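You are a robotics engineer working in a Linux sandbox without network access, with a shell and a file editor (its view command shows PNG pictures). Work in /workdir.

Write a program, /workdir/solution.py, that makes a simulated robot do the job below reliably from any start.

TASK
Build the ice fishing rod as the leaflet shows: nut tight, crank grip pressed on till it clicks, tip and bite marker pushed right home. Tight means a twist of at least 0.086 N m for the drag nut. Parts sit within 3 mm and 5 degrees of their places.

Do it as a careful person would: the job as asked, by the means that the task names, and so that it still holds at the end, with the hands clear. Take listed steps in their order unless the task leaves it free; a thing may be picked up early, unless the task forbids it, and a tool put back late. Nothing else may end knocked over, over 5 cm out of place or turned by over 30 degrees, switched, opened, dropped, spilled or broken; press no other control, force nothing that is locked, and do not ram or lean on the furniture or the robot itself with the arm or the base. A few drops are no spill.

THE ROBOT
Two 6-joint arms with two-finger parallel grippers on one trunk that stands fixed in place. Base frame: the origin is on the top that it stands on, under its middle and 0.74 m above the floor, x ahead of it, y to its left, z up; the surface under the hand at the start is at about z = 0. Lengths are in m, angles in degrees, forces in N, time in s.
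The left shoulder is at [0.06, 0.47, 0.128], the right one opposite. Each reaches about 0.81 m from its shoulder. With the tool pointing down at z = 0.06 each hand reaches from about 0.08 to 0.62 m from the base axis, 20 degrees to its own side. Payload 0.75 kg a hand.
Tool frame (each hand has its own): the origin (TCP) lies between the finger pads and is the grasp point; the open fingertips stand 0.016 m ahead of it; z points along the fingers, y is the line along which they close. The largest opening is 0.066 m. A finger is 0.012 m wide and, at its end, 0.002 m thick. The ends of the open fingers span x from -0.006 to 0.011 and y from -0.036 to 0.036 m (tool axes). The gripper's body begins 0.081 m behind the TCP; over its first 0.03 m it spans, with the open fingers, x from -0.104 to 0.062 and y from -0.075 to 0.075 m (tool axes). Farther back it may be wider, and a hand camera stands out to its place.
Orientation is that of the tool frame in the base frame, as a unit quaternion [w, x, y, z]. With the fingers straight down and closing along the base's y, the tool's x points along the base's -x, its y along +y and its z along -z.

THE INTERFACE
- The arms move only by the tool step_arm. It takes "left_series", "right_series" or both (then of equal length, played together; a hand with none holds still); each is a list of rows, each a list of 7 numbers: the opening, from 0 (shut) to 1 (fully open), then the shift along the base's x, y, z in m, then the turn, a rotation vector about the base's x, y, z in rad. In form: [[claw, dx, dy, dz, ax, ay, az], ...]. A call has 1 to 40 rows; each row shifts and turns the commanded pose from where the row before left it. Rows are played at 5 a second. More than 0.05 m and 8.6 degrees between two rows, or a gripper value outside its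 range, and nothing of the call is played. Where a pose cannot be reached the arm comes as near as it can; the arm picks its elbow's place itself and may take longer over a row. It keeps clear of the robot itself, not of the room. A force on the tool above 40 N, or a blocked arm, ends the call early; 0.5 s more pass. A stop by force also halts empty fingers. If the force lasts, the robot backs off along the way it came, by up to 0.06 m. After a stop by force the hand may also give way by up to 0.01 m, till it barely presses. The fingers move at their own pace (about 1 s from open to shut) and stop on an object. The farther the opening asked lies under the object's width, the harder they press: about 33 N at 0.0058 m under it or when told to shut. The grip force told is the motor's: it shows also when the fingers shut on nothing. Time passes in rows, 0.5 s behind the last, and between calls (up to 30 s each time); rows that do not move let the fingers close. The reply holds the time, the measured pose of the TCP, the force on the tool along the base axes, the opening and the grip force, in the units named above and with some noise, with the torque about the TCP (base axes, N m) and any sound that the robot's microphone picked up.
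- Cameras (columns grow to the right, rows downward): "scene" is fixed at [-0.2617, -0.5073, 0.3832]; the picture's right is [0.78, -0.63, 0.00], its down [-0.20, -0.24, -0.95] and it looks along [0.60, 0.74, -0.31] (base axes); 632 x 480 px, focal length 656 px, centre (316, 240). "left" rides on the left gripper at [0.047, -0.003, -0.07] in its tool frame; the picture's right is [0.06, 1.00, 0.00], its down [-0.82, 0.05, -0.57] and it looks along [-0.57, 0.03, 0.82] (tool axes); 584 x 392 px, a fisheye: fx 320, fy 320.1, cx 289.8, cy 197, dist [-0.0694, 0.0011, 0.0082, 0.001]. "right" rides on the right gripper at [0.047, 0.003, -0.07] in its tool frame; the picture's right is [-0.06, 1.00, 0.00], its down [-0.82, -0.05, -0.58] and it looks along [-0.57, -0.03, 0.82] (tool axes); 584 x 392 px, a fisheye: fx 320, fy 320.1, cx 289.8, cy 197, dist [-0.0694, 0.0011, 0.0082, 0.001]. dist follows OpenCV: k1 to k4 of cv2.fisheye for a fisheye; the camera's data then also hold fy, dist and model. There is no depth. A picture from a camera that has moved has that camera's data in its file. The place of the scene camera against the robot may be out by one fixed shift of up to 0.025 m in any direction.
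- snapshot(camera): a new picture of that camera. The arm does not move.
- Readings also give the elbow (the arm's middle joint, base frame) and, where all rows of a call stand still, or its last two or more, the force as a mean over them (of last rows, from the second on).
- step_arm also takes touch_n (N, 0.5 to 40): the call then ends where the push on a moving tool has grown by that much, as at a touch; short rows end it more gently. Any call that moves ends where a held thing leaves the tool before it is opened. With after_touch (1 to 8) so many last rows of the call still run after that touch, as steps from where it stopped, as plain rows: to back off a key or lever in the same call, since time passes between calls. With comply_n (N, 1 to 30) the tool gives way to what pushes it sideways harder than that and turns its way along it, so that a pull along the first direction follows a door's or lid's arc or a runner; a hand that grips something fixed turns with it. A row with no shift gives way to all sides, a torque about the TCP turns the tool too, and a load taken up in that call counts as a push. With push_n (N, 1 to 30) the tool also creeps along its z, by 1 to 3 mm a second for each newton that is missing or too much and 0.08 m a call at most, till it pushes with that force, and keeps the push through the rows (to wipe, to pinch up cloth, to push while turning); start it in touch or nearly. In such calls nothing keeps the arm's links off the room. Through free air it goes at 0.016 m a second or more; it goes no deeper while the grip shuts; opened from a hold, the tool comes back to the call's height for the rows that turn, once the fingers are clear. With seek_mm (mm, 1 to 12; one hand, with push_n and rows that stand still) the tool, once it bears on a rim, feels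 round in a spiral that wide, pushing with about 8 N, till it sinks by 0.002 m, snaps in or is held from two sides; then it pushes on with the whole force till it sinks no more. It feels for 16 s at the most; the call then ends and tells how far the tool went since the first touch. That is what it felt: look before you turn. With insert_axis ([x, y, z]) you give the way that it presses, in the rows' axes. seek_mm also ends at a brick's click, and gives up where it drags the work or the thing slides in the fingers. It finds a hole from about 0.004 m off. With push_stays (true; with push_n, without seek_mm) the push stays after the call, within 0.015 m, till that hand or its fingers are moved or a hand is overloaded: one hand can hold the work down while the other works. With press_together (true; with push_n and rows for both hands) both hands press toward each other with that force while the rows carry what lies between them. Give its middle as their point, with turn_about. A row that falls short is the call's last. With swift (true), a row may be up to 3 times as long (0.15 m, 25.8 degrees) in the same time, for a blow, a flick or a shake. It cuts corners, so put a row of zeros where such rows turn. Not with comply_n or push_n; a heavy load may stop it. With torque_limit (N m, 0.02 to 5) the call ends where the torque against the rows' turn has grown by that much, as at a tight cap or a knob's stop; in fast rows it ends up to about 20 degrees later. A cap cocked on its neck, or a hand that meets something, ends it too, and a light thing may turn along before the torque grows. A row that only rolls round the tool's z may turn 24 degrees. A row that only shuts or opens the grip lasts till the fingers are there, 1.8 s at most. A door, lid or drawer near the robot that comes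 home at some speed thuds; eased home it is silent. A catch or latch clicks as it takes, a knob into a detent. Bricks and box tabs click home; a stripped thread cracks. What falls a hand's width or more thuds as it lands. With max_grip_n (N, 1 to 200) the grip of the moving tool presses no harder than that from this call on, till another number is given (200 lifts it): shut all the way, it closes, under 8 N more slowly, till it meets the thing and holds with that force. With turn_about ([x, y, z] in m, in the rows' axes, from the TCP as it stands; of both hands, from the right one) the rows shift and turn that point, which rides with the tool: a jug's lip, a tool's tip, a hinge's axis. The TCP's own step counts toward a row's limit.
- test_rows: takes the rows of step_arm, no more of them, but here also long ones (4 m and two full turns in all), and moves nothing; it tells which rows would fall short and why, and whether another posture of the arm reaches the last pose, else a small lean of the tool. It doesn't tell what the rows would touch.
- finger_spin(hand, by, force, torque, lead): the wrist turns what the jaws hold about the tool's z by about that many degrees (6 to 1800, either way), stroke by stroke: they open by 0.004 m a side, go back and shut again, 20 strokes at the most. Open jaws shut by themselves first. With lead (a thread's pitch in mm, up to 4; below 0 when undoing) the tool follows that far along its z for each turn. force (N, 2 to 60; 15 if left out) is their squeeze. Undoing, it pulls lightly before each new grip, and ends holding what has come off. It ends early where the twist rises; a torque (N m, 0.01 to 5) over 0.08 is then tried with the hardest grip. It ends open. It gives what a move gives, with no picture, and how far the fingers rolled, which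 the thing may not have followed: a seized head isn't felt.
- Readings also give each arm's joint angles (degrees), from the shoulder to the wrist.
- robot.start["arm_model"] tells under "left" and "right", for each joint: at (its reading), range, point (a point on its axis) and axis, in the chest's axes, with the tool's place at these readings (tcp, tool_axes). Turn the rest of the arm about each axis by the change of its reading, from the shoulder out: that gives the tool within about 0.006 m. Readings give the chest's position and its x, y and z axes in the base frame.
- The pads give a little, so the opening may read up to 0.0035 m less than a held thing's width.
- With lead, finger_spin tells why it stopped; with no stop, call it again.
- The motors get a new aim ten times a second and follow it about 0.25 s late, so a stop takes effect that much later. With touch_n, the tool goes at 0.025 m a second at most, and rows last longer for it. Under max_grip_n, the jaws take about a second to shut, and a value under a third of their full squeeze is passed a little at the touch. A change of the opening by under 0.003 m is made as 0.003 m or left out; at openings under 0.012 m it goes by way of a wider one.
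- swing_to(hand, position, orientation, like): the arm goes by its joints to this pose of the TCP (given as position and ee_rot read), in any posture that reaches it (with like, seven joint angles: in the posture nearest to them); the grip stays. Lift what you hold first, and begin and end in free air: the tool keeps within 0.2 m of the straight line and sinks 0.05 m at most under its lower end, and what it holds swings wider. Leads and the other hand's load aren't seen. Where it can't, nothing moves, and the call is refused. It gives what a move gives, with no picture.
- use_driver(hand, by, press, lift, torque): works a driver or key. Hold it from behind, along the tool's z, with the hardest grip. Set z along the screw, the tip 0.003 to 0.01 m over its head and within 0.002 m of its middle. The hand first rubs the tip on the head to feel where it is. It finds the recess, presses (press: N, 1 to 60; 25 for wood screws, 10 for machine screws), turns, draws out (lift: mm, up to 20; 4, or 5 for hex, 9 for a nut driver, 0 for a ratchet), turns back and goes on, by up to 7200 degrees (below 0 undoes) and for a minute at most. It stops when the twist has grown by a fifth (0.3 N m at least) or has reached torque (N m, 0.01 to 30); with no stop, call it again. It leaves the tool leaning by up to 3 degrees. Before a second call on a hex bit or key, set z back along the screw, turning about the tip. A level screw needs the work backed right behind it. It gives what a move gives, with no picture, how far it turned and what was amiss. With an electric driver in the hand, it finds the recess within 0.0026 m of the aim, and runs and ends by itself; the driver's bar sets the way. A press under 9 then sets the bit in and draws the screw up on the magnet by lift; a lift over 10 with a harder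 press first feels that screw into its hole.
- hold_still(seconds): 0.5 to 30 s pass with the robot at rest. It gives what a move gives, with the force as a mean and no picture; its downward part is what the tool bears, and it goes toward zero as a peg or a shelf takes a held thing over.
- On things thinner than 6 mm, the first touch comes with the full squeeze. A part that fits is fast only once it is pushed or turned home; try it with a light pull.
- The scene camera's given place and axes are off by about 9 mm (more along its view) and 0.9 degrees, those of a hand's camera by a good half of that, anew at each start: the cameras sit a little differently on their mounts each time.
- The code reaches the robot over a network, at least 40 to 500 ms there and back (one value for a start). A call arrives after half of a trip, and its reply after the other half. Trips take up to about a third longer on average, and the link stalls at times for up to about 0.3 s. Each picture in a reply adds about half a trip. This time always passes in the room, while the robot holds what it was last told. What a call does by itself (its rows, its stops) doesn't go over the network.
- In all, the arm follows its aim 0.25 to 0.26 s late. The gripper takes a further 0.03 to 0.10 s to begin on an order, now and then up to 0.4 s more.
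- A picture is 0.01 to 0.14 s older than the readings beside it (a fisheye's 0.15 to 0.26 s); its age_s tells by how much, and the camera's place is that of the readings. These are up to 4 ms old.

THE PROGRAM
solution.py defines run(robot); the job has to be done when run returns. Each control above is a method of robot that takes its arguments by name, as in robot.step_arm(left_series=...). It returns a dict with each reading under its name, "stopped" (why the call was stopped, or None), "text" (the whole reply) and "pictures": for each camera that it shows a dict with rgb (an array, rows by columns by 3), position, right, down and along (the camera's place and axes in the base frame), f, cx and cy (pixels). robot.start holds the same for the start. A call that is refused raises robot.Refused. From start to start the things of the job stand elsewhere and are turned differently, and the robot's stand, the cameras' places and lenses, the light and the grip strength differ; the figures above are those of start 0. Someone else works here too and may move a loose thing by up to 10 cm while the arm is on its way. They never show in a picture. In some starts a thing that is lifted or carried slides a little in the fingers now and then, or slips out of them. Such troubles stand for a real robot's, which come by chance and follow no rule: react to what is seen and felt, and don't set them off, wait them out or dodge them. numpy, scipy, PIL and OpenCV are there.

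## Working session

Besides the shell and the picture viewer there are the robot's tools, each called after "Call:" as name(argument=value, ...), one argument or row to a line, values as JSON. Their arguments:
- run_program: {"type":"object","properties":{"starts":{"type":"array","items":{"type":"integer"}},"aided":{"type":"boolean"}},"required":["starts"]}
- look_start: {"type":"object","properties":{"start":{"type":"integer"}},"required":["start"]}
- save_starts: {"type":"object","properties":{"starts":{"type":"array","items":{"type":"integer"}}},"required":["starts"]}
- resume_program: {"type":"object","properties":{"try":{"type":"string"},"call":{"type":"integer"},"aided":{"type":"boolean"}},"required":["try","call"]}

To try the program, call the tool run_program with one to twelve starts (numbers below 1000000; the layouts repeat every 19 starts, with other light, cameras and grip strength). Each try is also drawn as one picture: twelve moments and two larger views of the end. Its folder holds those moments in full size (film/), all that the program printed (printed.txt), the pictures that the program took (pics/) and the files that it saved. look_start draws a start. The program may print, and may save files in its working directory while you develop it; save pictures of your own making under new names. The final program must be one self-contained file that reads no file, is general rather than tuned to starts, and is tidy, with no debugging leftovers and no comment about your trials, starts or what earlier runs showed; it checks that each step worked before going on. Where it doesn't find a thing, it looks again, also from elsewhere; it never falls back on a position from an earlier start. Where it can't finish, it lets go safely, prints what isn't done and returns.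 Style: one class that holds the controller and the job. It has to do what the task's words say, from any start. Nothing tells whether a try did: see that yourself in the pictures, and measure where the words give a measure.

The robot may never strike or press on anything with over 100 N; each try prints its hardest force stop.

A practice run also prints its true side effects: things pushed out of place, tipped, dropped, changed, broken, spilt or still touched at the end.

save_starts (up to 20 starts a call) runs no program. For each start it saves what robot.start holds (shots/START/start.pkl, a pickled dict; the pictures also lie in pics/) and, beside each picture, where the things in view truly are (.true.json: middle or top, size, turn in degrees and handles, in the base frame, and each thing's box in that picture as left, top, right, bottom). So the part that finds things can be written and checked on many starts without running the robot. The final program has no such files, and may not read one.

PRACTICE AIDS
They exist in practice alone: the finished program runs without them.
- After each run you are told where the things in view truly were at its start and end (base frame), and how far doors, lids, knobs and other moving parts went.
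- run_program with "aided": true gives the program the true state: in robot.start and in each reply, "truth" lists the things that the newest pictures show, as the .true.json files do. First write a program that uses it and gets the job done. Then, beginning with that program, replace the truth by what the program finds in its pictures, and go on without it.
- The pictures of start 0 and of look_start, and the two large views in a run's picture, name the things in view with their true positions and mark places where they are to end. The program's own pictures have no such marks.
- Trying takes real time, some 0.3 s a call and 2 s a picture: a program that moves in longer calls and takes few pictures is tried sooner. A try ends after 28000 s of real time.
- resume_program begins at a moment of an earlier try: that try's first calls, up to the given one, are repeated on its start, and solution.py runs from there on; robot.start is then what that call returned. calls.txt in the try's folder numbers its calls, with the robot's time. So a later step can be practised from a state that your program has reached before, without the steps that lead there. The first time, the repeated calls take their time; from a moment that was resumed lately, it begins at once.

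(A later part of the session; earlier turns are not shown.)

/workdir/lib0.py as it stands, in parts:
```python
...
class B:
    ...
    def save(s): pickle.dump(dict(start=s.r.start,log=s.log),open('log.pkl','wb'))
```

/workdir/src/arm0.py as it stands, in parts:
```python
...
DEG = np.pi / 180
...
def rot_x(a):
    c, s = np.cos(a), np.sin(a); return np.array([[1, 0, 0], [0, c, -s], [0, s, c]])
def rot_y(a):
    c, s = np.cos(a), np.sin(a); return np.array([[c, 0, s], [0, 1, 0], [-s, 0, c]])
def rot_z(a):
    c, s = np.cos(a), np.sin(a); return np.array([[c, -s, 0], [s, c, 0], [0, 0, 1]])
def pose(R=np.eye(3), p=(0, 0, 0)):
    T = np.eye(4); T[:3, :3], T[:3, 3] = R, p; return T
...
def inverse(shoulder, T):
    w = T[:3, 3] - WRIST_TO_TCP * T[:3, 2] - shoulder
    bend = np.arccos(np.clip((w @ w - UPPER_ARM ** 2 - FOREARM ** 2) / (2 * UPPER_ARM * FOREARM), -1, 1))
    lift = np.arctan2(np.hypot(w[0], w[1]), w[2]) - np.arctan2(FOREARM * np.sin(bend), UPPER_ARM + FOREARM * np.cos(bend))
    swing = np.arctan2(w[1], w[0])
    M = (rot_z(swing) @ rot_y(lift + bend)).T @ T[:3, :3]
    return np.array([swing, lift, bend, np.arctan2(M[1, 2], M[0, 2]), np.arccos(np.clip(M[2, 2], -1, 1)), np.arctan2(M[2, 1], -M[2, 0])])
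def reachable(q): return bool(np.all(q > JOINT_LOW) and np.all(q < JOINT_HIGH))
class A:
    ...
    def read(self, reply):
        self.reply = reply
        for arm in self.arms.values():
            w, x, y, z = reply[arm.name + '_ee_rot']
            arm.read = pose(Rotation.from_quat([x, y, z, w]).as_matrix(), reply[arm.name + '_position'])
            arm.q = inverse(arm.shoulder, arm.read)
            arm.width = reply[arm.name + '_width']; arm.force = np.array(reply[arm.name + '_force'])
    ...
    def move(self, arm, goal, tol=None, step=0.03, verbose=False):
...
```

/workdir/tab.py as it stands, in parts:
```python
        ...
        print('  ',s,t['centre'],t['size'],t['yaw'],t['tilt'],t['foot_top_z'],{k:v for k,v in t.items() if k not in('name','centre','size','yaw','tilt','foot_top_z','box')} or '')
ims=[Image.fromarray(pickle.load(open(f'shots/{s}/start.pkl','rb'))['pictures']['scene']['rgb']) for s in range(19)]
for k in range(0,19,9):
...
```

View /tmp/a.png

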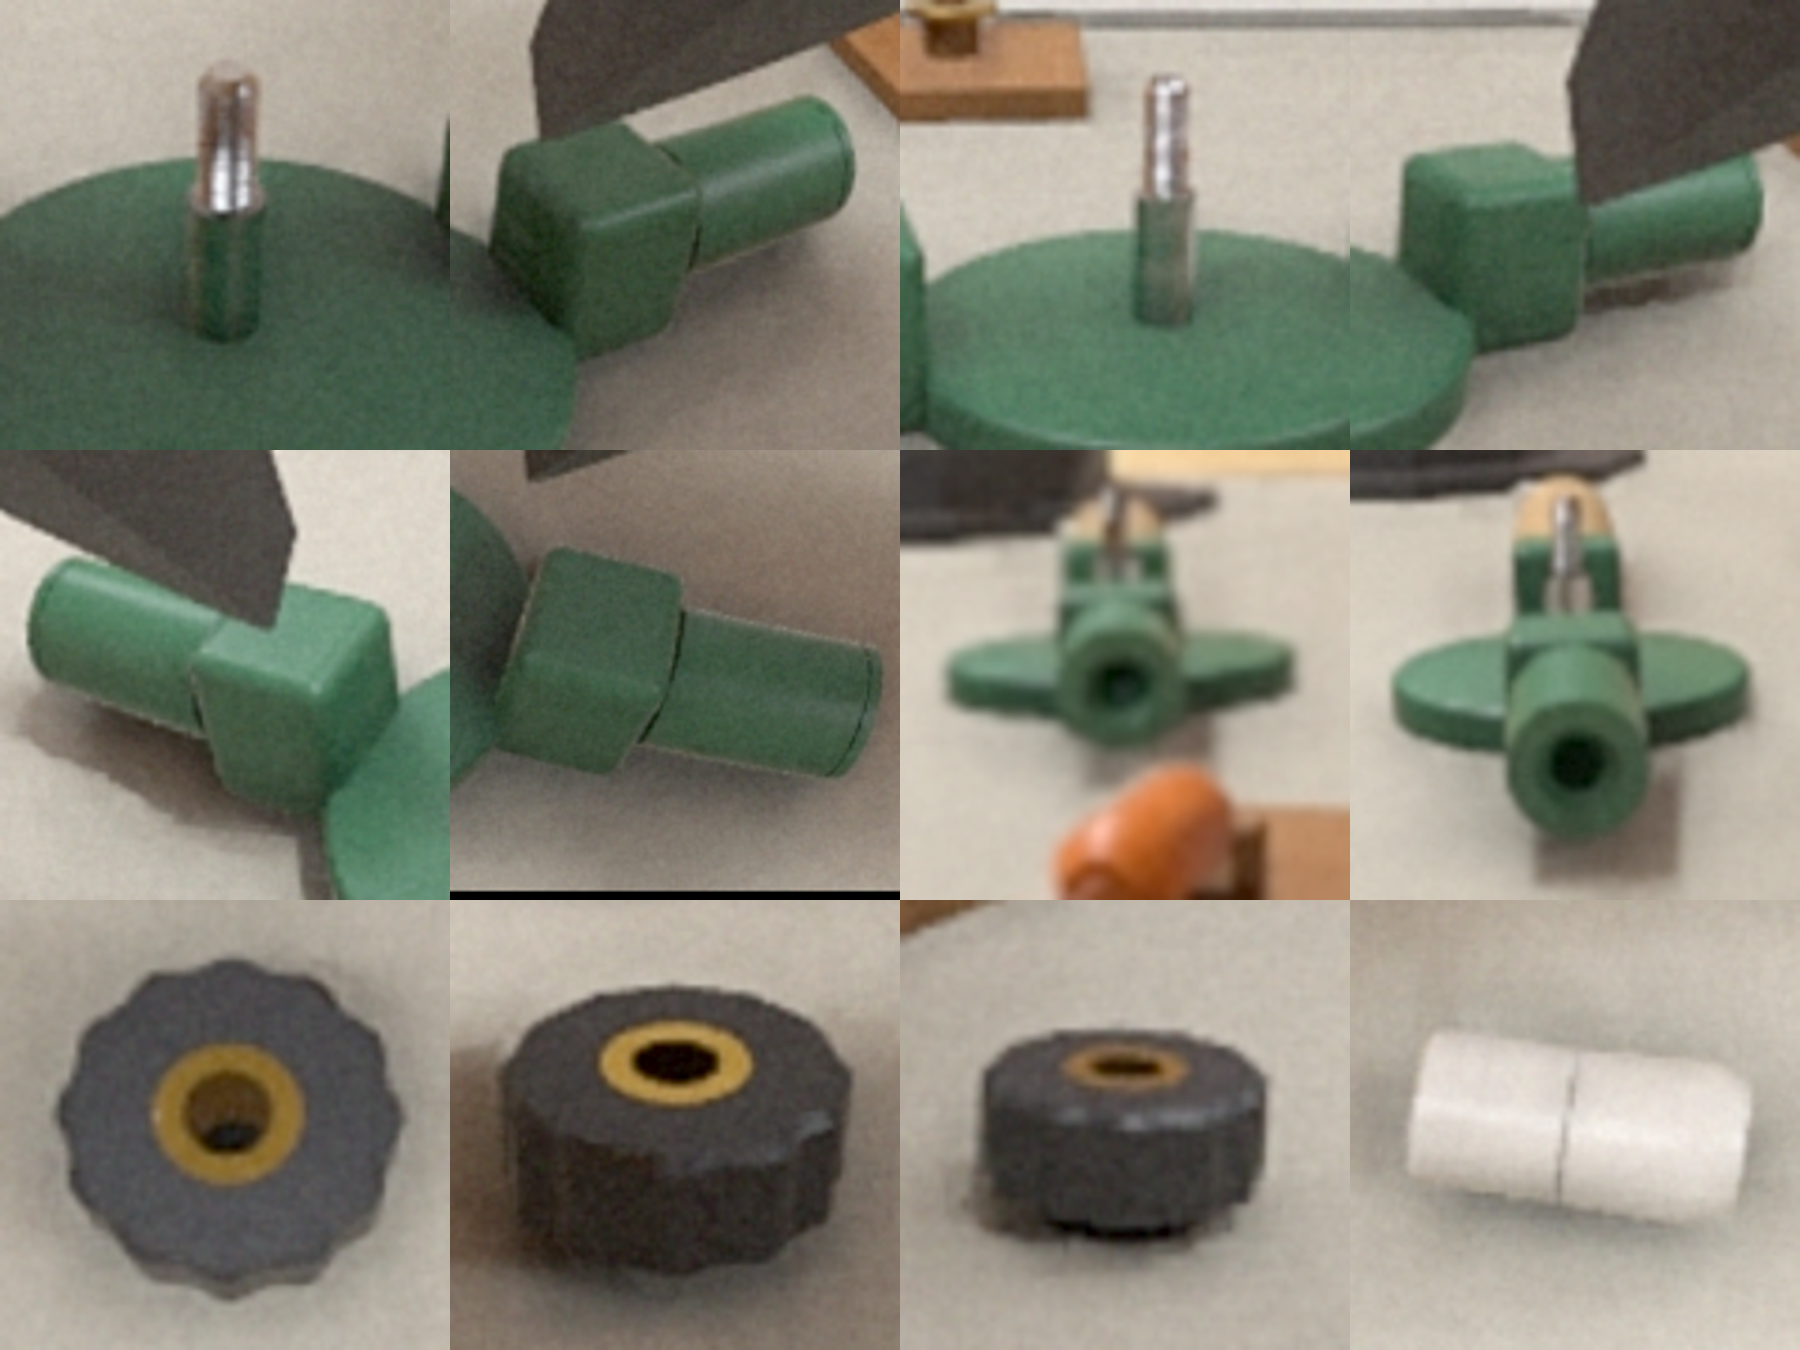

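View /tmp/b.png

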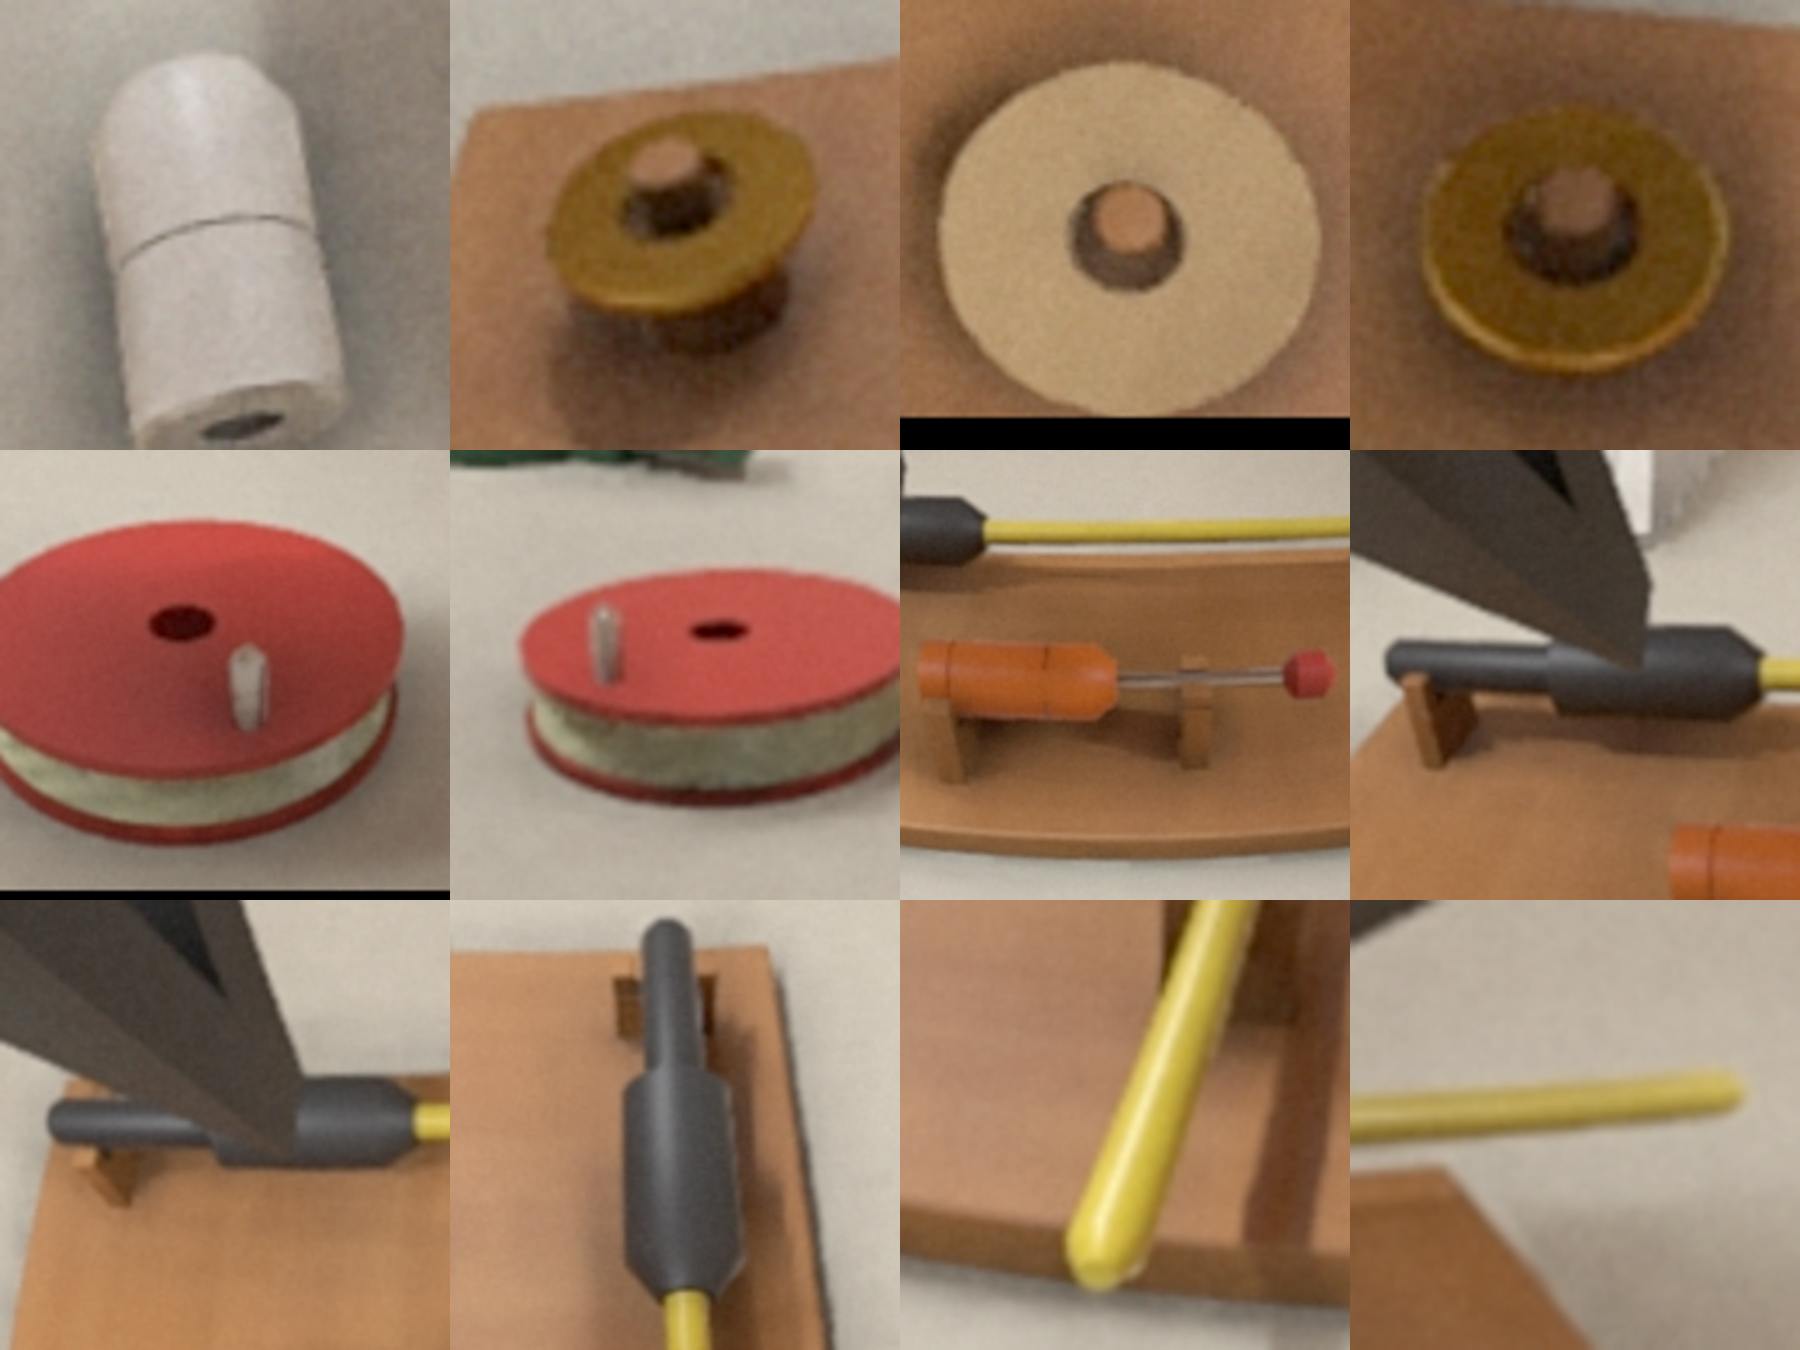

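```bash
cd /workdir; cat src/arm0.py > solution.py; cat >> solution.py <<'E'
import json,os,re
def tool(p, yaw, lean=0.0, side=0.0):
    # yaw: direction of the camera's side; lean>0 tips the camera's side down
    return pose(rot_z(yaw) @ np.diag([1.,-1,-1]) @ rot_y(-lean) @ rot_x(side), p)
def run(robot):
    a=A(robot); L,R=a.arms['left'],a.arms['right']; truth={}
    pickle.dump(robot.start,open('start.pkl','wb'))
    def note(r):
        t=r.get('truth') or []
        if isinstance(t,dict): t=t.get('things',[])
        for x in t: truth[x['name']]=x
    note(robot.start)
    def snap(arm,tag): note(a.snap(arm,tag))
    def go(arm,T):
        q=inverse(arm.shoulder,T)
        if not reachable(q): print('unreachable',(q/DEG).round()); return False
        a.move(arm,T,step=0.045); return True
    park={'left':tool((0.25,0.42,0.24),np.pi),'right':tool((0.25,-0.42,0.24),np.pi)}
    def safe(arm,T):
        up=arm.read.copy(); up[2,3]=max(up[2,3],0.13); 
        if arm.read[2,3]<0.12: go(arm,up)
        U=T.copy(); U[2,3]=max(U[2,3],0.13)
        if reachable(inverse(arm.shoulder,U)) and T[2,3]<0.12: go(arm,U)
        return go(arm,T)
    def close(arm,name,z):
        if name not in truth: print('no',name); return
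        for k,(h,back) in enumerate(((0.085,0.015),(0.04,0.0))):
            t=truth[name]; p=np.array(t['centre']); best=None
            if name=='rod handle': p=p+0.027*np.array([np.cos(t['yaw']*DEG),np.sin(t['yaw']*DEG),0])
            if name=='yellow rod tip': p=p-0.05*np.array([np.cos(t['yaw']*DEG),np.sin(t['yaw']*DEG),0])
            p[2]=z+h
            yaws=[t['yaw']*DEG+np.pi,t['yaw']*DEG] if name in('rod handle','yellow rod tip','bite marker','crank grip') else np.arange(-100,101,20)*DEG
            for yaw in yaws:
                for lean in (0,10,-10,20,-20):
                  for side in (0,10,-10,20,-20):
                    T=tool(p-back*np.array([np.cos(yaw),np.sin(yaw),0]),yaw,lean*DEG,side*DEG); q=inverse(arm.shoulder,T)
                    if not (reachable(q) and q[2]>25*DEG and abs(q[5])<165*DEG): continue
                    pts=np.array([[-.104,.03,-.081],[-.104,-.03,-.081],[.062,.03,-.081],[.062,-.03,-.081],[0,.075,-.081],[0,-.075,-.081]])@T[:3,:3].T+T[:3,3]
                    c=abs(lean)+abs(side)+1000*max(0,pts[:,0].max()-max(0.38,p[0]+0.066))+1000*max(0,0.09-np.hypot(pts[:,0],pts[:,1]).min())+abs(q[5])*3+ (0 if yaw==yaws[0] or len(yaws)>2 else 15)
                    if best is None or c<best[0]: best=(c,T)
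            if best is None: print('no pose',name); return
            (safe if k==0 else go)(arm,best[1]); snap(arm,'_'+name.replace(' ','')+str(k))
    for arm,other,y in ((L,R,0.24),(R,L,-0.14)):
        go(other,park[other.name]) if other.read[2,3]>0.12 else safe(other,park[other.name])
        for x,lean in ((0.17,-12),(0.27,0),(0.33,22)):
            safe(arm,tool((x,y,0.25),np.pi,lean*DEG)); snap(arm,'_survey')
        for name,z in (('rod handle',0.025),('cork washer',0.02),('brass washer',0.02),('drag nut',0.012),('crank grip',0.01),('red line spool',0.015),('yellow rod tip',0.02),('bite marker',0.02)):
            if name in truth:
                mine=(truth[name]['centre'][1]>0.0) if name not in('yellow rod tip','bite marker','red line spool') else truth[name]['centre'][1]>0.1
                if mine==(arm is L): close(arm,name,z)
    safe(R,park['right'])
E
python - <<'E'
exec(open('/workdir/solution.py').read())
print(tool((0,0,0),np.pi).round(2)); print(tool((0,0,0),np.pi,20*DEG).round(2))
E
```

```text
[[-1.  0.  0.  0.]
 [ 0.  1.  0.  0.]
 [ 0.  0. -1.  0.]
 [ 0.  0.  0.  1.]]
[[-0.94  0.    0.34  0.  ]
 [ 0.    1.   -0.    0.  ]
 [-0.34  0.   -0.94  0.  ]
 [ 0.    0.    0.    1.  ]]
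```

Call:
run_program(
  starts=[0,1,2,3,4,5,6,7,8,9],
  aided=true,
)

```text
start 0: the program ran to its end; ended at 92 s after 86 calls; force stops 0; side effects: none; picture: runs/008_start0/film.png
truly, at the start (base frame, m): rod handle middle [0.166, 0.079, 0.02], turned -108.0 degrees; cork washer middle [0.365, 0.205, 0.02], turned -79.0 degrees; red line spool middle [0.203, -0.164, 0.012], turned 157.0 degrees; brass washer middle [0.375, 0.151, 0.019], turned -79.0 degrees; yellow rod tip middle [0.371, -0.058, 0.02], turned -123.0 degrees; bite marker middle [0.339, -0.025, 0.02], turned -123.0 degrees; drag nut middle [0.229, 0.296, 0.007], turned -95.0 degrees; crank grip middle [0.335, 0.43, 0.006], turned 140.0 degrees; tip rest middle [0.36, -0.033, 0.011], turned -123.0 degrees; parts board middle [0.362, 0.219, 0.012], turned -79.0 degrees; leaflet middle [0.567, 0.046, 0.133], turned -88.0 degrees
truly, at the end (base frame, m): rod handle middle [0.166, 0.079, 0.02], turned -108.0 degrees; cork washer middle [0.365, 0.205, 0.02], turned -79.0 degrees; red line spool middle [0.203, -0.164, 0.012], turned 157.0 degrees; brass washer middle [0.375, 0.151, 0.019], turned -79.0 degrees; yellow rod tip middle [0.371, -0.058, 0.02], turned -123.0 degrees; bite marker middle [0.339, -0.025, 0.02], turned -123.0 degrees; drag nut middle [0.229, 0.296, 0.007], turned -95.0 degrees; crank grip middle [0.413, 0.393, 0.006], turned 66.0 degrees; parts board middle [0.362, 0.219, 0.012], turned -79.0 degrees; woolly hat middle [0.571, 0.598, 0.093], turned -75.0 degrees; ice fishing lure middle [0.58, -0.45, 0.006], turned -88.0 degrees; ice fishing lure middle [0.62, -0.37, 0.006], turned -101.0 degrees

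start 1: the program ran to its end; ended at 135 s after 85 calls; force stops 0; side effects: none; picture: runs/008_start1/film.png
truly, at the start (base frame, m): rod handle middle [0.242, 0.128, 0.02], turned -72.0 degrees; cork washer middle [0.39, 0.199, 0.02], turned -85.0 degrees; red line spool middle [0.203, -0.101, 0.012], turned -161.0 degrees; brass washer middle [0.395, 0.144, 0.019], turned -85.0 degrees; yellow rod tip middle [0.364, -0.133, 0.02], turned -90.0 degrees; bite marker middle [0.32, -0.122, 0.02], turned -90.0 degrees; drag nut middle [0.285, 0.288, 0.007], turned 32.0 degrees; crank grip middle [0.165, 0.341, 0.006], turned 77.0 degrees; tip rest middle [0.342, -0.118, 0.011], turned -90.0 degrees; leaflet middle [0.549, 0.165, 0.133], turned -88.0 degrees; woolly hat middle [0.571, 0.548, 0.093], turned -75.0 degrees; parts board middle [0.389, 0.214, 0.012], turned -85.0 degrees
truly, at the end (base frame, m): rod handle middle [0.242, 0.128, 0.02], turned -72.0 degrees; cork washer middle [0.39, 0.199, 0.02], turned -85.0 degrees; red line spool middle [0.203, -0.101, 0.012], turned -161.0 degrees; brass washer middle [0.395, 0.144, 0.019], turned -85.0 degrees; yellow rod tip middle [0.364, -0.133, 0.02], turned -90.0 degrees; bite marker middle [0.32, -0.122, 0.02], turned -90.0 degrees; drag nut middle [0.285, 0.288, 0.007], turned 32.0 degrees; crank grip middle [0.165, 0.341, 0.006], turned 77.0 degrees; parts board middle [0.389, 0.214, 0.012], turned -85.0 degrees; woolly hat middle [0.571, 0.548, 0.093], turned -75.0 degrees; tip rest middle [0.342, -0.118, 0.011], turned -90.0 degrees; leaflet middle [0.549, 0.165, 0.133], turned -88.0 degrees; ice fishing lure middle [0.58, -0.5, 0.006], turned -88.0 degrees; ice fishing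 lure middle [0.62, -0.42, 0.006], turned -101.0 degrees
!! None ["left hand out of reach, approached as far as the arm can: row 2 (row 2: the arm would meet the robot's body; short by 0.004 m and 0.0 degrees)"]

start 2: the program ran to its end; ended at 113 s after 86 calls; force stops 0; side effects: none; picture: runs/008_start2/film.png
truly, at the start (base frame, m): rod handle middle [0.177, 0.248, 0.02], turned -58.0 degrees; cork washer middle [0.359, 0.381, 0.02], turned -91.0 degrees; red line spool middle [0.127, 0.008, 0.012], turned 159.0 degrees; brass washer middle [0.358, 0.326, 0.019], turned -91.0 degrees; yellow rod tip middle [0.338, -0.002, 0.02], turned -70.0 degrees; bite marker middle [0.293, -0.007, 0.02], turned -70.0 degrees; drag nut middle [0.388, 0.452, 0.015], turned 111.0 degrees; crank grip middle [0.311, 0.487, 0.006], turned 168.0 degrees; ice fishing lure middle [0.58, -0.4, 0.006], turned -88.0 degrees; parts board middle [0.359, 0.396, 0.012], turned -91.0 degrees; ice fishing lure middle [0.62, -0.32, 0.006], turned -101.0 degrees; cloudberry jar middle [0.63, -0.72, 0.053], turned -127.0 degrees; woolly hat middle [0.57, 0.648, 0.093], turned -75.0 degrees; leaflet middle [0.558, 0.168, 0.133], turned -99.0 degrees
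truly, at the end (base frame, m): rod handle middle [0.177, 0.248, 0.02], turned -58.0 degrees; cork washer middle [0.359, 0.381, 0.02], turned -91.0 degrees; red line spool middle [0.127, 0.008, 0.012], turned 159.0 degrees; brass washer middle [0.358, 0.326, 0.019], turned -91.0 degrees; yellow rod tip middle [0.338, -0.002, 0.02], turned -70.0 degrees; bite marker middle [0.293, -0.007, 0.02], turned -70.0 degrees; drag nut middle [0.388, 0.452, 0.015], turned 111.0 degrees; crank grip middle [0.311, 0.487, 0.006], turned 168.0 degrees; parts board middle [0.359, 0.396, 0.012], turned -91.0 degrees; ice fishing lure middle [0.58, -0.4, 0.006], turned -88.0 degrees; leaflet middle [0.558, 0.168, 0.133], turned -99.0 degrees

start 3: the program ran to its end; ended at 125 s after 87 calls; force stops 0; side effects: none; picture: runs/008_start3/film.png
truly, at the start (base frame, m): rod handle middle [0.177, 0.062, 0.02], turned -116.0 degrees; cork washer middle [0.32, 0.135, 0.02], turned -90.0 degrees; red line spool middle [0.125, -0.239, 0.012], turned -177.0 degrees; brass washer middle [0.32, 0.08, 0.019], turned -90.0 degrees; yellow rod tip middle [0.281, -0.23, 0.02], turned -126.0 degrees; bite marker middle [0.252, -0.195, 0.02], turned -126.0 degrees; drag nut middle [0.394, 0.202, 0.007], turned -44.0 degrees; crank grip middle [0.282, 0.222, 0.01], turned -165.0 degrees; parts board middle [0.32, 0.15, 0.012], turned -90.0 degrees; tip rest middle [0.272, -0.204, 0.011], turned -126.0 degrees; leaflet middle [0.518, -0.079, 0.133], turned -87.0 degrees; woolly hat middle [0.521, 0.448, 0.093], turned -75.0 degrees
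truly, at the end (base frame, m): rod handle middle [0.177, 0.062, 0.02], turned -116.0 degrees; cork washer middle [0.32, 0.135, 0.02], turned -90.0 degrees; red line spool middle [0.125, -0.239, 0.012], turned -177.0 degrees; brass washer middle [0.32, 0.08, 0.019], turned -90.0 degrees; yellow rod tip middle [0.281, -0.23, 0.02], turned -126.0 degrees; bite marker middle [0.252, -0.195, 0.02], turned -126.0 degrees; drag nut middle [0.394, 0.202, 0.007], turned -44.0 degrees; crank grip middle [0.282, 0.222, 0.01], turned -165.0 degrees; tip rest middle [0.272, -0.204, 0.011], turned -126.0 degrees; woolly hat middle [0.521, 0.448, 0.093], turned -75.0 degrees; parts board middle [0.32, 0.15, 0.012], turned -90.0 degrees; ice fishing lure middle [0.57, -0.52, 0.006], turned -101.0 degrees

start 4: the program ran to its end; ended at 131 s after 86 calls; force stops 0; side effects: none; picture: runs/008_start4/film.png
truly, at the start (base frame, m): rod handle middle [0.259, 0.259, 0.02], turned -114.0 degrees; cork washer middle [0.417, 0.225, 0.02], turned -91.0 degrees; red line spool middle [0.21, -0.09, 0.012], turned -46.0 degrees; brass washer middle [0.416, 0.17, 0.019], turned -91.0 degrees; yellow rod tip middle [0.399, -0.035, 0.02], turned -107.0 degrees; bite marker middle [0.36, -0.012, 0.02], turned -107.0 degrees; drag nut middle [0.519, 0.247, 0.007], turned 121.0 degrees; crank grip middle [0.397, 0.408, 0.006], turned -156.0 degrees; tip rest middle [0.383, -0.014, 0.011], turned -107.0 degrees; parts board middle [0.418, 0.24, 0.012], turned -91.0 degrees; leaflet middle [0.602, -0.039, 0.133], turned -99.0 degrees
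truly, at the end (base frame, m): rod handle middle [0.314, 0.226, 0.02], turned -126.0 degrees; cork washer middle [0.418, 0.225, 0.02], turned -91.0 degrees; red line spool middle [0.21, -0.09, 0.012], turned -46.0 degrees; brass washer middle [0.416, 0.17, 0.019], turned -91.0 degrees; yellow rod tip middle [0.399, -0.035, 0.02], turned -107.0 degrees; bite marker middle [0.36, -0.012, 0.02], turned -107.0 degrees; drag nut middle [0.519, 0.247, 0.007], turned 121.0 degrees; crank grip middle [0.397, 0.408, 0.006], turned -156.0 degrees; parts board middle [0.418, 0.24, 0.012], turned -91.0 degrees

start 5: the program ran to its end; ended at 101 s after 86 calls; force stops 0; side effects: none; picture: runs/008_start5/film.png
truly, at the start (base frame, m): rod handle middle [0.173, 0.19, 0.02], turned -79.0 degrees; cork washer middle [0.356, 0.292, 0.02], turned -96.0 degrees; red line spool middle [0.184, -0.053, 0.012], turned 90.0 degrees; brass washer middle [0.35, 0.238, 0.019], turned -96.0 degrees; yellow rod tip middle [0.368, -0.066, 0.02], turned -100.0 degrees; bite marker middle [0.327, -0.047, 0.02], turned -100.0 degrees; drag nut middle [0.36, 0.337, 0.015], turned -96.0 degrees; crank grip middle [0.511, 0.334, 0.006], turned -168.0 degrees; woolly hat middle [0.57, 0.548, 0.093], turned -75.0 degrees; ice fishing lure middle [0.58, -0.5, 0.006], turned -88.0 degrees; parts board middle [0.357, 0.307, 0.012], turned -96.0 degrees; ice fishing lure middle [0.62, -0.42, 0.006], turned -101.0 degrees; cloudberry jar middle [0.63, -0.82, 0.053], turned -127.0 degrees
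truly, at the end (base frame, m): rod handle middle [0.173, 0.19, 0.02], turned -79.0 degrees; cork washer middle [0.356, 0.292, 0.02], turned -96.0 degrees; red line spool middle [0.184, -0.053, 0.012], turned 90.0 degrees; brass washer middle [0.35, 0.238, 0.019], turned -96.0 degrees; yellow rod tip middle [0.368, -0.066, 0.02], turned -100.0 degrees; bite marker middle [0.327, -0.047, 0.02], turned -100.0 degrees; drag nut middle [0.36, 0.337, 0.015], turned -96.0 degrees; crank grip middle [0.511, 0.334, 0.006], turned -168.0 degrees; parts board middle [0.357, 0.307, 0.012], turned -96.0 degrees; woolly hat middle [0.57, 0.548, 0.093], turned -75.0 degrees; ice fishing lure middle [0.58, -0.5, 0.006], turned -88.0 degrees; ice fishing lure middle [0.62, -0.42, 0.006], turned -101.0 degrees

start 6: the program ran to its end; ended at 108 s after 86 calls; force stops 0; side effects: none; picture: runs/008_start6/film.png
truly, at the start (base frame, m): rod handle middle [0.215, 0.297, 0.02], turned -87.0 degrees; cork washer middle [0.435, 0.204, 0.02], turned -92.0 degrees; red line spool middle [0.216, 0.033, 0.012], turned -156.0 degrees; brass washer middle [0.433, 0.149, 0.019], turned -92.0 degrees; yellow rod tip middle [0.447, -0.056, 0.02], turned -94.0 degrees; bite marker middle [0.404, -0.042, 0.02], turned -94.0 degrees; drag nut middle [0.309, 0.257, 0.007], turned 119.0 degrees; crank grip middle [0.373, 0.342, 0.006], turned 108.0 degrees; ice fishing lure middle [0.63, -0.45, 0.006], turned -88.0 degrees; ice fishing lure middle [0.67, -0.37, 0.006], turned -101.0 degrees; woolly hat middle [0.62, 0.598, 0.093], turned -75.0 degrees; parts board middle [0.435, 0.219, 0.012], turned -92.0 degrees; leaflet middle [0.598, 0.159, 0.133], turned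 -86.0 degrees; cloudberry jar middle [0.68, -0.77, 0.053], turned -127.0 degrees
truly, at the end (base frame, m): rod handle middle [0.215, 0.297, 0.02], turned -87.0 degrees; cork washer middle [0.435, 0.204, 0.02], turned -92.0 degrees; red line spool middle [0.216, 0.033, 0.012], turned -156.0 degrees; brass washer middle [0.433, 0.149, 0.019], turned -92.0 degrees; yellow rod tip middle [0.447, -0.056, 0.02], turned -94.0 degrees; bite marker middle [0.404, -0.042, 0.02], turned -94.0 degrees; drag nut middle [0.309, 0.257, 0.007], turned 119.0 degrees; crank grip middle [0.373, 0.342, 0.006], turned 108.0 degrees; parts board middle [0.435, 0.219, 0.012], turned -92.0 degrees

start 7: the program ran to its end; ended at 115 s after 86 calls; force stops 0; side effects: none; picture: runs/008_start7/film.png
truly, at the start (base frame, m): rod handle middle [0.189, 0.001, 0.02], turned 46.0 degrees; cork washer middle [0.41, 0.152, 0.02], turned -93.0 degrees; red line spool middle [0.065, -0.174, 0.012], turned -95.0 degrees; brass washer middle [0.407, 0.097, 0.019], turned -93.0 degrees; yellow rod tip middle [0.392, -0.156, 0.02], turned -99.0 degrees; bite marker middle [0.35, -0.138, 0.02], turned -99.0 degrees; drag nut middle [0.336, 0.096, 0.007], turned -139.0 degrees; crank grip middle [0.511, 0.162, 0.006], turned -152.0 degrees; parts board middle [0.411, 0.167, 0.012], turned -93.0 degrees; leaflet middle [0.583, -0.168, 0.133], turned -85.0 degrees; tip rest middle [0.372, -0.137, 0.011], turned -99.0 degrees; ice fishing lure middle [0.67, -0.52, 0.006], turned -101.0 degrees
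truly, at the end (base frame, m): rod handle middle [0.189, 0.001, 0.02], turned 46.0 degrees; cork washer middle [0.41, 0.152, 0.02], turned -93.0 degrees; red line spool middle [0.065, -0.174, 0.012], turned -95.0 degrees; brass washer middle [0.407, 0.097, 0.019], turned -93.0 degrees; yellow rod tip middle [0.392, -0.156, 0.02], turned -99.0 degrees; bite marker middle [0.35, -0.138, 0.02], turned -99.0 degrees; drag nut middle [0.336, 0.096, 0.007], turned -139.0 degrees; crank grip middle [0.511, 0.162, 0.006], turned -152.0 degrees; parts board middle [0.411, 0.167, 0.012], turned -93.0 degrees; tip rest middle [0.372, -0.137, 0.011], turned -99.0 degrees; leaflet middle [0.583, -0.168, 0.133], turned -85.0 degrees

start 8: the program ran to its end; ended at 133 s after 86 calls; force stops 0; side effects: none; picture: runs/008_start8/film.png
truly, at the start (base frame, m): rod handle middle [0.203, 0.219, 0.02], turned 6.0 degrees; cork washer middle [0.441, 0.273, 0.02], turned -67.0 degrees; red line spool middle [0.257, -0.094, 0.012], turned 74.0 degrees; brass washer middle [0.463, 0.222, 0.019], turned -67.0 degrees; yellow rod tip middle [0.442, 0.037, 0.02], turned -78.0 degrees; bite marker middle [0.396, 0.038, 0.02], turned -78.0 degrees; drag nut middle [0.262, 0.337, 0.007], turned 32.0 degrees; crank grip middle [0.339, 0.462, 0.006], turned 160.0 degrees; tip rest middle [0.417, 0.047, 0.011], turned -78.0 degrees; parts board middle [0.435, 0.286, 0.012], turned -67.0 degrees; leaflet middle [0.632, 0.199, 0.133], turned -89.0 degrees; woolly hat middle [0.621, 0.648, 0.093], turned -75.0 degrees
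truly, at the end (base frame, m): rod handle middle [0.203, 0.219, 0.02], turned 6.0 degrees; cork washer middle [0.441, 0.273, 0.02], turned -67.0 degrees; red line spool middle [0.257, -0.094, 0.012], turned 74.0 degrees; brass washer middle [0.463, 0.222, 0.019], turned -67.0 degrees; yellow rod tip middle [0.442, 0.037, 0.02], turned -78.0 degrees; bite marker middle [0.396, 0.038, 0.02], turned -78.0 degrees; drag nut middle [0.314, 0.416, 0.007], turned 31.0 degrees; crank grip middle [0.339, 0.462, 0.006], turned 160.0 degrees; parts board middle [0.435, 0.286, 0.012], turned -67.0 degrees

start 9: the program ran to its end; ended at 116 s after 86 calls; force stops 0; side effects: none; picture: runs/008_start9/film.png
truly, at the start (base frame, m): rod handle middle [0.187, 0.159, 0.02], turned 126.0 degrees; cork washer middle [0.401, 0.116, 0.02], turned -89.0 degrees; red line spool middle [0.15, -0.032, 0.012], turned 69.0 degrees; brass washer middle [0.402, 0.061, 0.019], turned -89.0 degrees; yellow rod tip middle [0.372, -0.097, 0.02], turned -64.0 degrees; bite marker middle [0.327, -0.107, 0.02], turned -64.0 degrees; drag nut middle [0.4, 0.161, 0.015], turned -89.0 degrees; crank grip middle [0.346, 0.33, 0.006], turned -179.0 degrees; tip rest middle [0.345, -0.094, 0.011], turned -64.0 degrees; parts board middle [0.401, 0.131, 0.012], turned -89.0 degrees; leaflet middle [0.57, 0.014, 0.133], turned -88.0 degrees; woolly hat middle [0.621, 0.448, 0.093], turned -75.0 degrees
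truly, at the end (base frame, m): rod handle middle [0.187, 0.159, 0.02], turned 126.0 degrees; cork washer middle [0.401, 0.116, 0.02], turned -89.0 degrees; red line spool middle [0.15, -0.032, 0.012], turned 69.0 degrees; brass washer middle [0.402, 0.061, 0.019], turned -89.0 degrees; yellow rod tip middle [0.372, -0.097, 0.02], turned -64.0 degrees; bite marker middle [0.327, -0.107, 0.02], turned -64.0 degrees; drag nut middle [0.4, 0.161, 0.015], turned -89.0 degrees; crank grip middle [0.346, 0.33, 0.006], turned -179.0 degrees; parts board middle [0.401, 0.131, 0.012], turned -89.0 degrees; woolly hat middle [0.621, 0.448, 0.093], turned -75.0 degrees; tip rest middle [0.345, -0.094, 0.011], turned -64.0 degrees
```

```bash
cd /workdir; cat > src/geo.py <<'E'
from types import SimpleNamespace as Record

import cv2
import numpy as np
from scipy.spatial import ConvexHull
from scipy.spatial.transform import Rotation

MM, DEG = 0.001, np.pi / 180
UP = np.array([0.0, 0.0, 1.0])


# ---------------------------------------------------------------- geometry

def turn(vector):
    return Rotation.from_rotvec(vector).as_matrix()


def turn_vector(matrix):
    return Rotation.from_matrix(matrix).as_rotvec()


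def rot_x(angle):
    c, s = np.cos(angle), np.sin(angle)
    return np.array([[1, 0, 0], [0, c, -s], [0, s, c]])


def rot_y(angle):
    c, s = np.cos(angle), np.sin(angle)
    return np.array([[c, 0, s], [0, 1, 0], [-s, 0, c]])


def rot_z(angle):
    c, s = np.cos(angle), np.sin(angle)
    return np.array([[c, -s, 0], [s, c, 0], [0, 0, 1]])


def pose(rotation=np.eye(3), position=(0, 0, 0)):
    frame = np.eye(4)
    frame[:3, :3], frame[:3, 3] = rotation, position
    return frame


def offset(x=0.0, y=0.0, z=0.0):
    return pose(position=(x, y, z))


def inverse(frame):
    return pose(frame[:3, :3].T, -frame[:3, :3].T @ frame[:3, 3])


def carry(frame, points):
    return np.asarray(points) @ frame[:3, :3].T + frame[:3, 3]


def unit(vectors):
    return vectors / (np.linalg.norm(vectors, axis=-1, keepdims=True) + 1e-12)


def heading(vector):
    return np.arctan2(vector[1], vector[0])


def wrap(angle):
    return (angle + np.pi) % (2 * np.pi) - np.pi


def swing(start, end):
    """The shortest rotation that takes one direction to another."""
    normal = np.cross(start, end)
    return turn(unit(normal) * np.arctan2(np.linalg.norm(normal), np.dot(start, end)))
E
cat > src/eng.py <<'E'


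# ---------------------------------------------------------------- shapes

def solid(colour, points):
    """A convex piece: its corners, its faces' planes, and its edges with the faces that meet there."""
    points = np.asarray(points, float)
    hull = ConvexHull(points)
    _, first, face = np.unique(hull.equations.round(5) + 0.0, axis=0, return_index=True, return_inverse=True)
    face = face.ravel()
    own, corner = np.divmod(np.arange(3 * len(face)), 3)
    other = hull.neighbors[own, corner]
    keep = (own < other) & (face[own] != face[other])
    edges = np.c_[hull.simplices[own, (corner + 1) % 3], hull.simplices[own, (corner + 2) % 3]]
    middle = (points.min(0) + points.max(0)) / 2
    return Record(colour=colour, points=points, planes=hull.equations[first], edges=edges[keep],
                  faces=np.c_[face[own], face[other]][keep], middle=middle,
                  radius=np.linalg.norm(points - middle, axis=1).max())


def lathe(colour, profile, frame=np.eye(4), sides=36):
    """A round piece about the frame's z, from (height, radius) pairs in mm."""
    angles = np.arange(sides) * 2 * np.pi / sides
    points = [(r * np.cos(a), r * np.sin(a), z) for z, r in profile for a in angles]
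    return solid(colour, carry(frame, np.array(points) * MM))


def block(colour, low, high, bevel=0.0):
    """A box between two corners in mm, with bevelled edges."""
    middle, half = np.add(low, high) / 2, np.subtract(high, low) / 2
    signs = np.array([(x, y, z) for x in (-1, 1) for y in (-1, 1) for z in (-1, 1)])
    return solid(colour, np.vstack([middle + signs * (half - bevel * (1 - e)) for e in np.eye(3)]) * MM)


# ---------------------------------------------------------------- cameras

def bent(view, angle):
    k, square = view.dist, angle * angle
    return angle * (1 + square * (k[0] + square * (k[1] + square * (k[2] + square * k[3]))))


def to_pixels(view, points):
    local = (points - view.pose[:3, 3]) @ view.pose[:3, :3]
    aside = np.hypot(local[..., 0], local[..., 1]) + 1e-12
    angle = np.minimum(np.arctan2(aside, local[..., 2]), 1.6)
    return view.centre + view.focal * (bent(view, angle) / aside)[..., None] * local[..., :2]


def to_rays(view, pixels):
    flat = (np.asarray(pixels, float) - view.centre) / view.focal
    table = np.linspace(0, 1.6, 800)
    angle = np.interp(np.linalg.norm(flat, axis=-1), bent(view, table), table)[..., None]
    return np.concatenate([unit(flat) * np.sin(angle), np.cos(angle)], -1) @ view.pose[:3, :3].T


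def to_level(view, pixels, height):
    """Where the pixels' rays meet the level plane at that height."""
    rays, eye = to_rays(view, pixels), view.pose[:3, 3]
    return eye + rays * ((height - eye[2]) / np.minimum(rays[..., 2], -0.05))[..., None]


def sample(image, pixels):
    pixels = pixels.astype(np.float32)
    return cv2.remap(image, pixels[..., 0], pixels[..., 1], cv2.INTER_LINEAR, borderMode=cv2.BORDER_REPLICATE)


def first_hit(eye, rays, pieces):
    """For each ray, the number of the first of the (solid, frame) pieces that it meets, or -1, and how far."""
    which, depth = np.full(len(rays), -1), np.full(len(rays), np.inf)
    for number, (piece, frame) in enumerate(pieces):
        start, ways = carry(inverse(frame), eye), rays @ frame[:3, :3]
        toward = piece.middle - start
        near = np.flatnonzero(toward @ toward - np.maximum(ways @ toward, 0) ** 2 < piece.radius ** 2)
        slope = ways[near] @ piece.planes[:, :3].T
        meet = -(piece.planes[:, :3] @ start + piece.planes[:, 3]) / np.where(slope == 0, 1e-12, slope)
        enter = np.where(slope < 0, meet, 0).max(1)
        hit = (enter < np.where(slope >= 0, meet, np.inf).min(1)) & (enter < depth[near])
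        which[near[hit]], depth[near[hit]] = number, enter[hit]
    return which, depth


def outline(view, solids, frame, others=(), count=260):
    """Points on the visible colour borders of a part, with their outward normals in the picture."""
    eye = view.pose[:3, 3]
    local_eye = carry(inverse(frame), eye)
    starts, ends, owners = [], [], []
    for number, piece in enumerate(solids):
        if piece.colour:
            front = piece.planes[:, :3] @ local_eye + piece.planes[:, 3] > 0
            edges = piece.edges[front[piece.faces[:, 0]] != front[piece.faces[:, 1]]]
            starts.append(piece.points[edges[:, 0]])
            ends.append(piece.points[edges[:, 1]])
            owners.append(np.full(len(edges), number))
    starts, ends, owners = np.vstack(starts), np.vstack(ends), np.concatenate(owners)
    lengths = np.linalg.norm(unit(starts - local_eye) - unit(ends - local_eye), axis=1) * view.focal[0]
    total = np.cumsum(lengths)
    spacing = max(total[-1] / count, 1.5)
    along = np.arange(spacing / 2, total[-1], spacing)
    edge = np.searchsorted(total, along)
    share = ((total[edge] - along) / lengths[edge])[:, None]
    points, owner = ends[edge] + share * (starts[edge] - ends[edge]), owners[edge]
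    out = unit(np.cross(starts[edge] - local_eye, ends[edge] - local_eye))
    middles = np.array([piece.middle for piece in solids])[owner]
    out *= np.sign(np.sum(out * (points - middles), 1))[:, None]
    pixels = to_pixels(view, carry(frame, points))
    tangent = unit(to_pixels(view, carry(frame, points + 1e-5 * unit(ends[edge] - starts[edge]))) - pixels)
    normals = tangent[:, ::-1] * (1, -1)
    normals *= np.sign(np.sum(normals * (to_pixels(view, carry(frame, points + 1e-5 * out)) - pixels), 1))[:, None]
    pieces = [(piece, frame) for piece in solids] + list(others)
    colours = np.array([piece.colour or '' for piece, _ in pieces] + ['open'])
    inner, _ = first_hit(eye, to_rays(view, pixels - 1.5 * normals), pieces)
    outer, behind = first_hit(eye, to_rays(view, pixels + 1.5 * normals), pieces)
    distance = np.linalg.norm(points - local_eye, axis=1)
    keep = (colours[inner] == colours[owner]) & (inner < len(solids)) & (colours[outer] != colours[owner])
    keep &= (behind > distance - MM) & (colours[outer] != '')
    keep &= sample(view.free, pixels[None])[0] > 0.99
    return Record(points=points[keep], pixels=pixels[keep], normals=normals[keep], owner=owner[keep],
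                  inside=colours[owner[keep]], outside=colours[outer[keep]], spacing=spacing, all=len(keep),
                  edge=edge[keep], share=share[keep])
E
cat > dev.py <<'E'
import pickle,glob,sys,json,time
import numpy as np, cv2
from PIL import Image, ImageDraw
np.set_printoptions(suppress=True,linewidth=200,precision=3)
def load_src(*names):
    g=sys._getframe(1).f_globals
    for n in names: exec(compile(open('/workdir/src/'+n+'.py').read(),n,'exec'),g)
def quat_pose(r,h):
    from scipy.spatial.transform import Rotation
    w,x,y,z=r[h+'_ee_rot']; T=np.eye(4); T[:3,:3]=Rotation.from_quat([x,y,z,w]).as_matrix(); T[:3,3]=r[h+'_position']; return T
def tiles(ims,out,cols,size=None):
    ims=[Image.fromarray(i) if isinstance(i,np.ndarray) else i for i in ims]
    w=max(i.width for i in ims);h=max(i.height for i in ims)
    M=Image.new('RGB',(w*cols,h*((len(ims)+cols-1)//cols)))
    for k,i in enumerate(ims): M.paste(i,((k%cols)*w,(k//cols)*h))
    M.save(out)
E
python - <<'E'
from dev import *
fs=sorted(glob.glob('runs/008_start[0347]/snap*survey.pkl'))
print(len(fs))
ims=[]
for f in fs:
    r=pickle.load(open(f,'rb')); p=list(r['pictures'].values())[0]
    ims.append(Image.fromarray(p['rgb']).rotate(180).resize((330,222),Image.LANCZOS))
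tiles(ims,'/tmp/a.png',6)
print(r['truth'] if not isinstance(r['truth'],dict) else r['truth'].keys())
E
```

```text
24
[{'name': 'rod handle', 'centre': [0.189, 0.001, 0.02], 'size': [0.234, 0.07, 0.04], 'yaw': 46.0, 'tilt': 0, 'foot_top_z': [0.0, 0.041]}, {'name': 'cork washer', 'centre': [0.41, 0.152, 0.02], 'size': [0.032, 0.032, 0.003], 'yaw': -93.0, 'tilt': 0, 'foot_top_z': [0.018, 0.021]}, {'name': 'red line spool', 'centre': [0.065, -0.174, 0.012], 'size': [0.058, 0.058, 0.024], 'yaw': -95.0, 'tilt': 0, 'foot_top_z': [0.0, 0.025]}, {'name': 'brass washer', 'centre': [0.407, 0.097, 0.019], 'size': [0.022, 0.022, 0.002], 'yaw': -93.0, 'tilt': 0, 'foot_top_z': [0.018, 0.02]}, {'name': 'yellow rod tip', 'centre': [0.392, -0.156, 0.02], 'size': [0.2, 0.014, 0.014], 'yaw': -99.0, 'tilt': 9, 'foot_top_z': [0.012, 0.028]}, {'name': 'bite marker', 'centre': [0.35, -0.138, 0.02], 'size': [0.058, 0.011, 0.011], 'yaw': -99.0, 'tilt': 0, 'foot_top_z': [0.015, 0.026]}, {'name': 'drag nut', 'centre': [0.336, 0.096, 0.007], 'size': [0.025, 0.025, 0.014], 'yaw': -139.0, 'tilt': 0, 'foot_top_z': [0.0, 0.014]}, {'name': 'crank grip', 'centre': [0.511, 0.162, 0.006], 'size': [0.013, 0.013, 0.025], 'yaw': -152.0, 'tilt': 89, 'foot_top_z': [0.0, 0.013]}, {'name': 'tip rest', 'centre': [0.372, -0.137, 0.011], 'size': [0.19, 0.08, 0.021], 'yaw': -99.0, 'tilt': 0, 'foot_top_z': [0.0, 0.021]}, {'name': 'leaflet', 'centre': [0.583, -0.168, 0.133], 'size': [0.42, 0.193, 0.265], 'yaw': -85.0, 'tilt': 0, 'foot_top_z': [0.0, 0.265]}, {'name': 'parts board', 'centre': [0.411, 0.167, 0.012], 'size': [0.2, 0.06, 0.024], 'yaw': -93.0, 'tilt': 0, 'foot_top_z': [0.0, 0.024]}, {'name': 'woolly hat', 'centre': [0.62, 0.448, 0.093], 'size': [0.177, 0.141, 0.186], 'yaw': -75.0, 'tilt': 0, 'foot_top_z':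 [0.0, 0.186]}]
```

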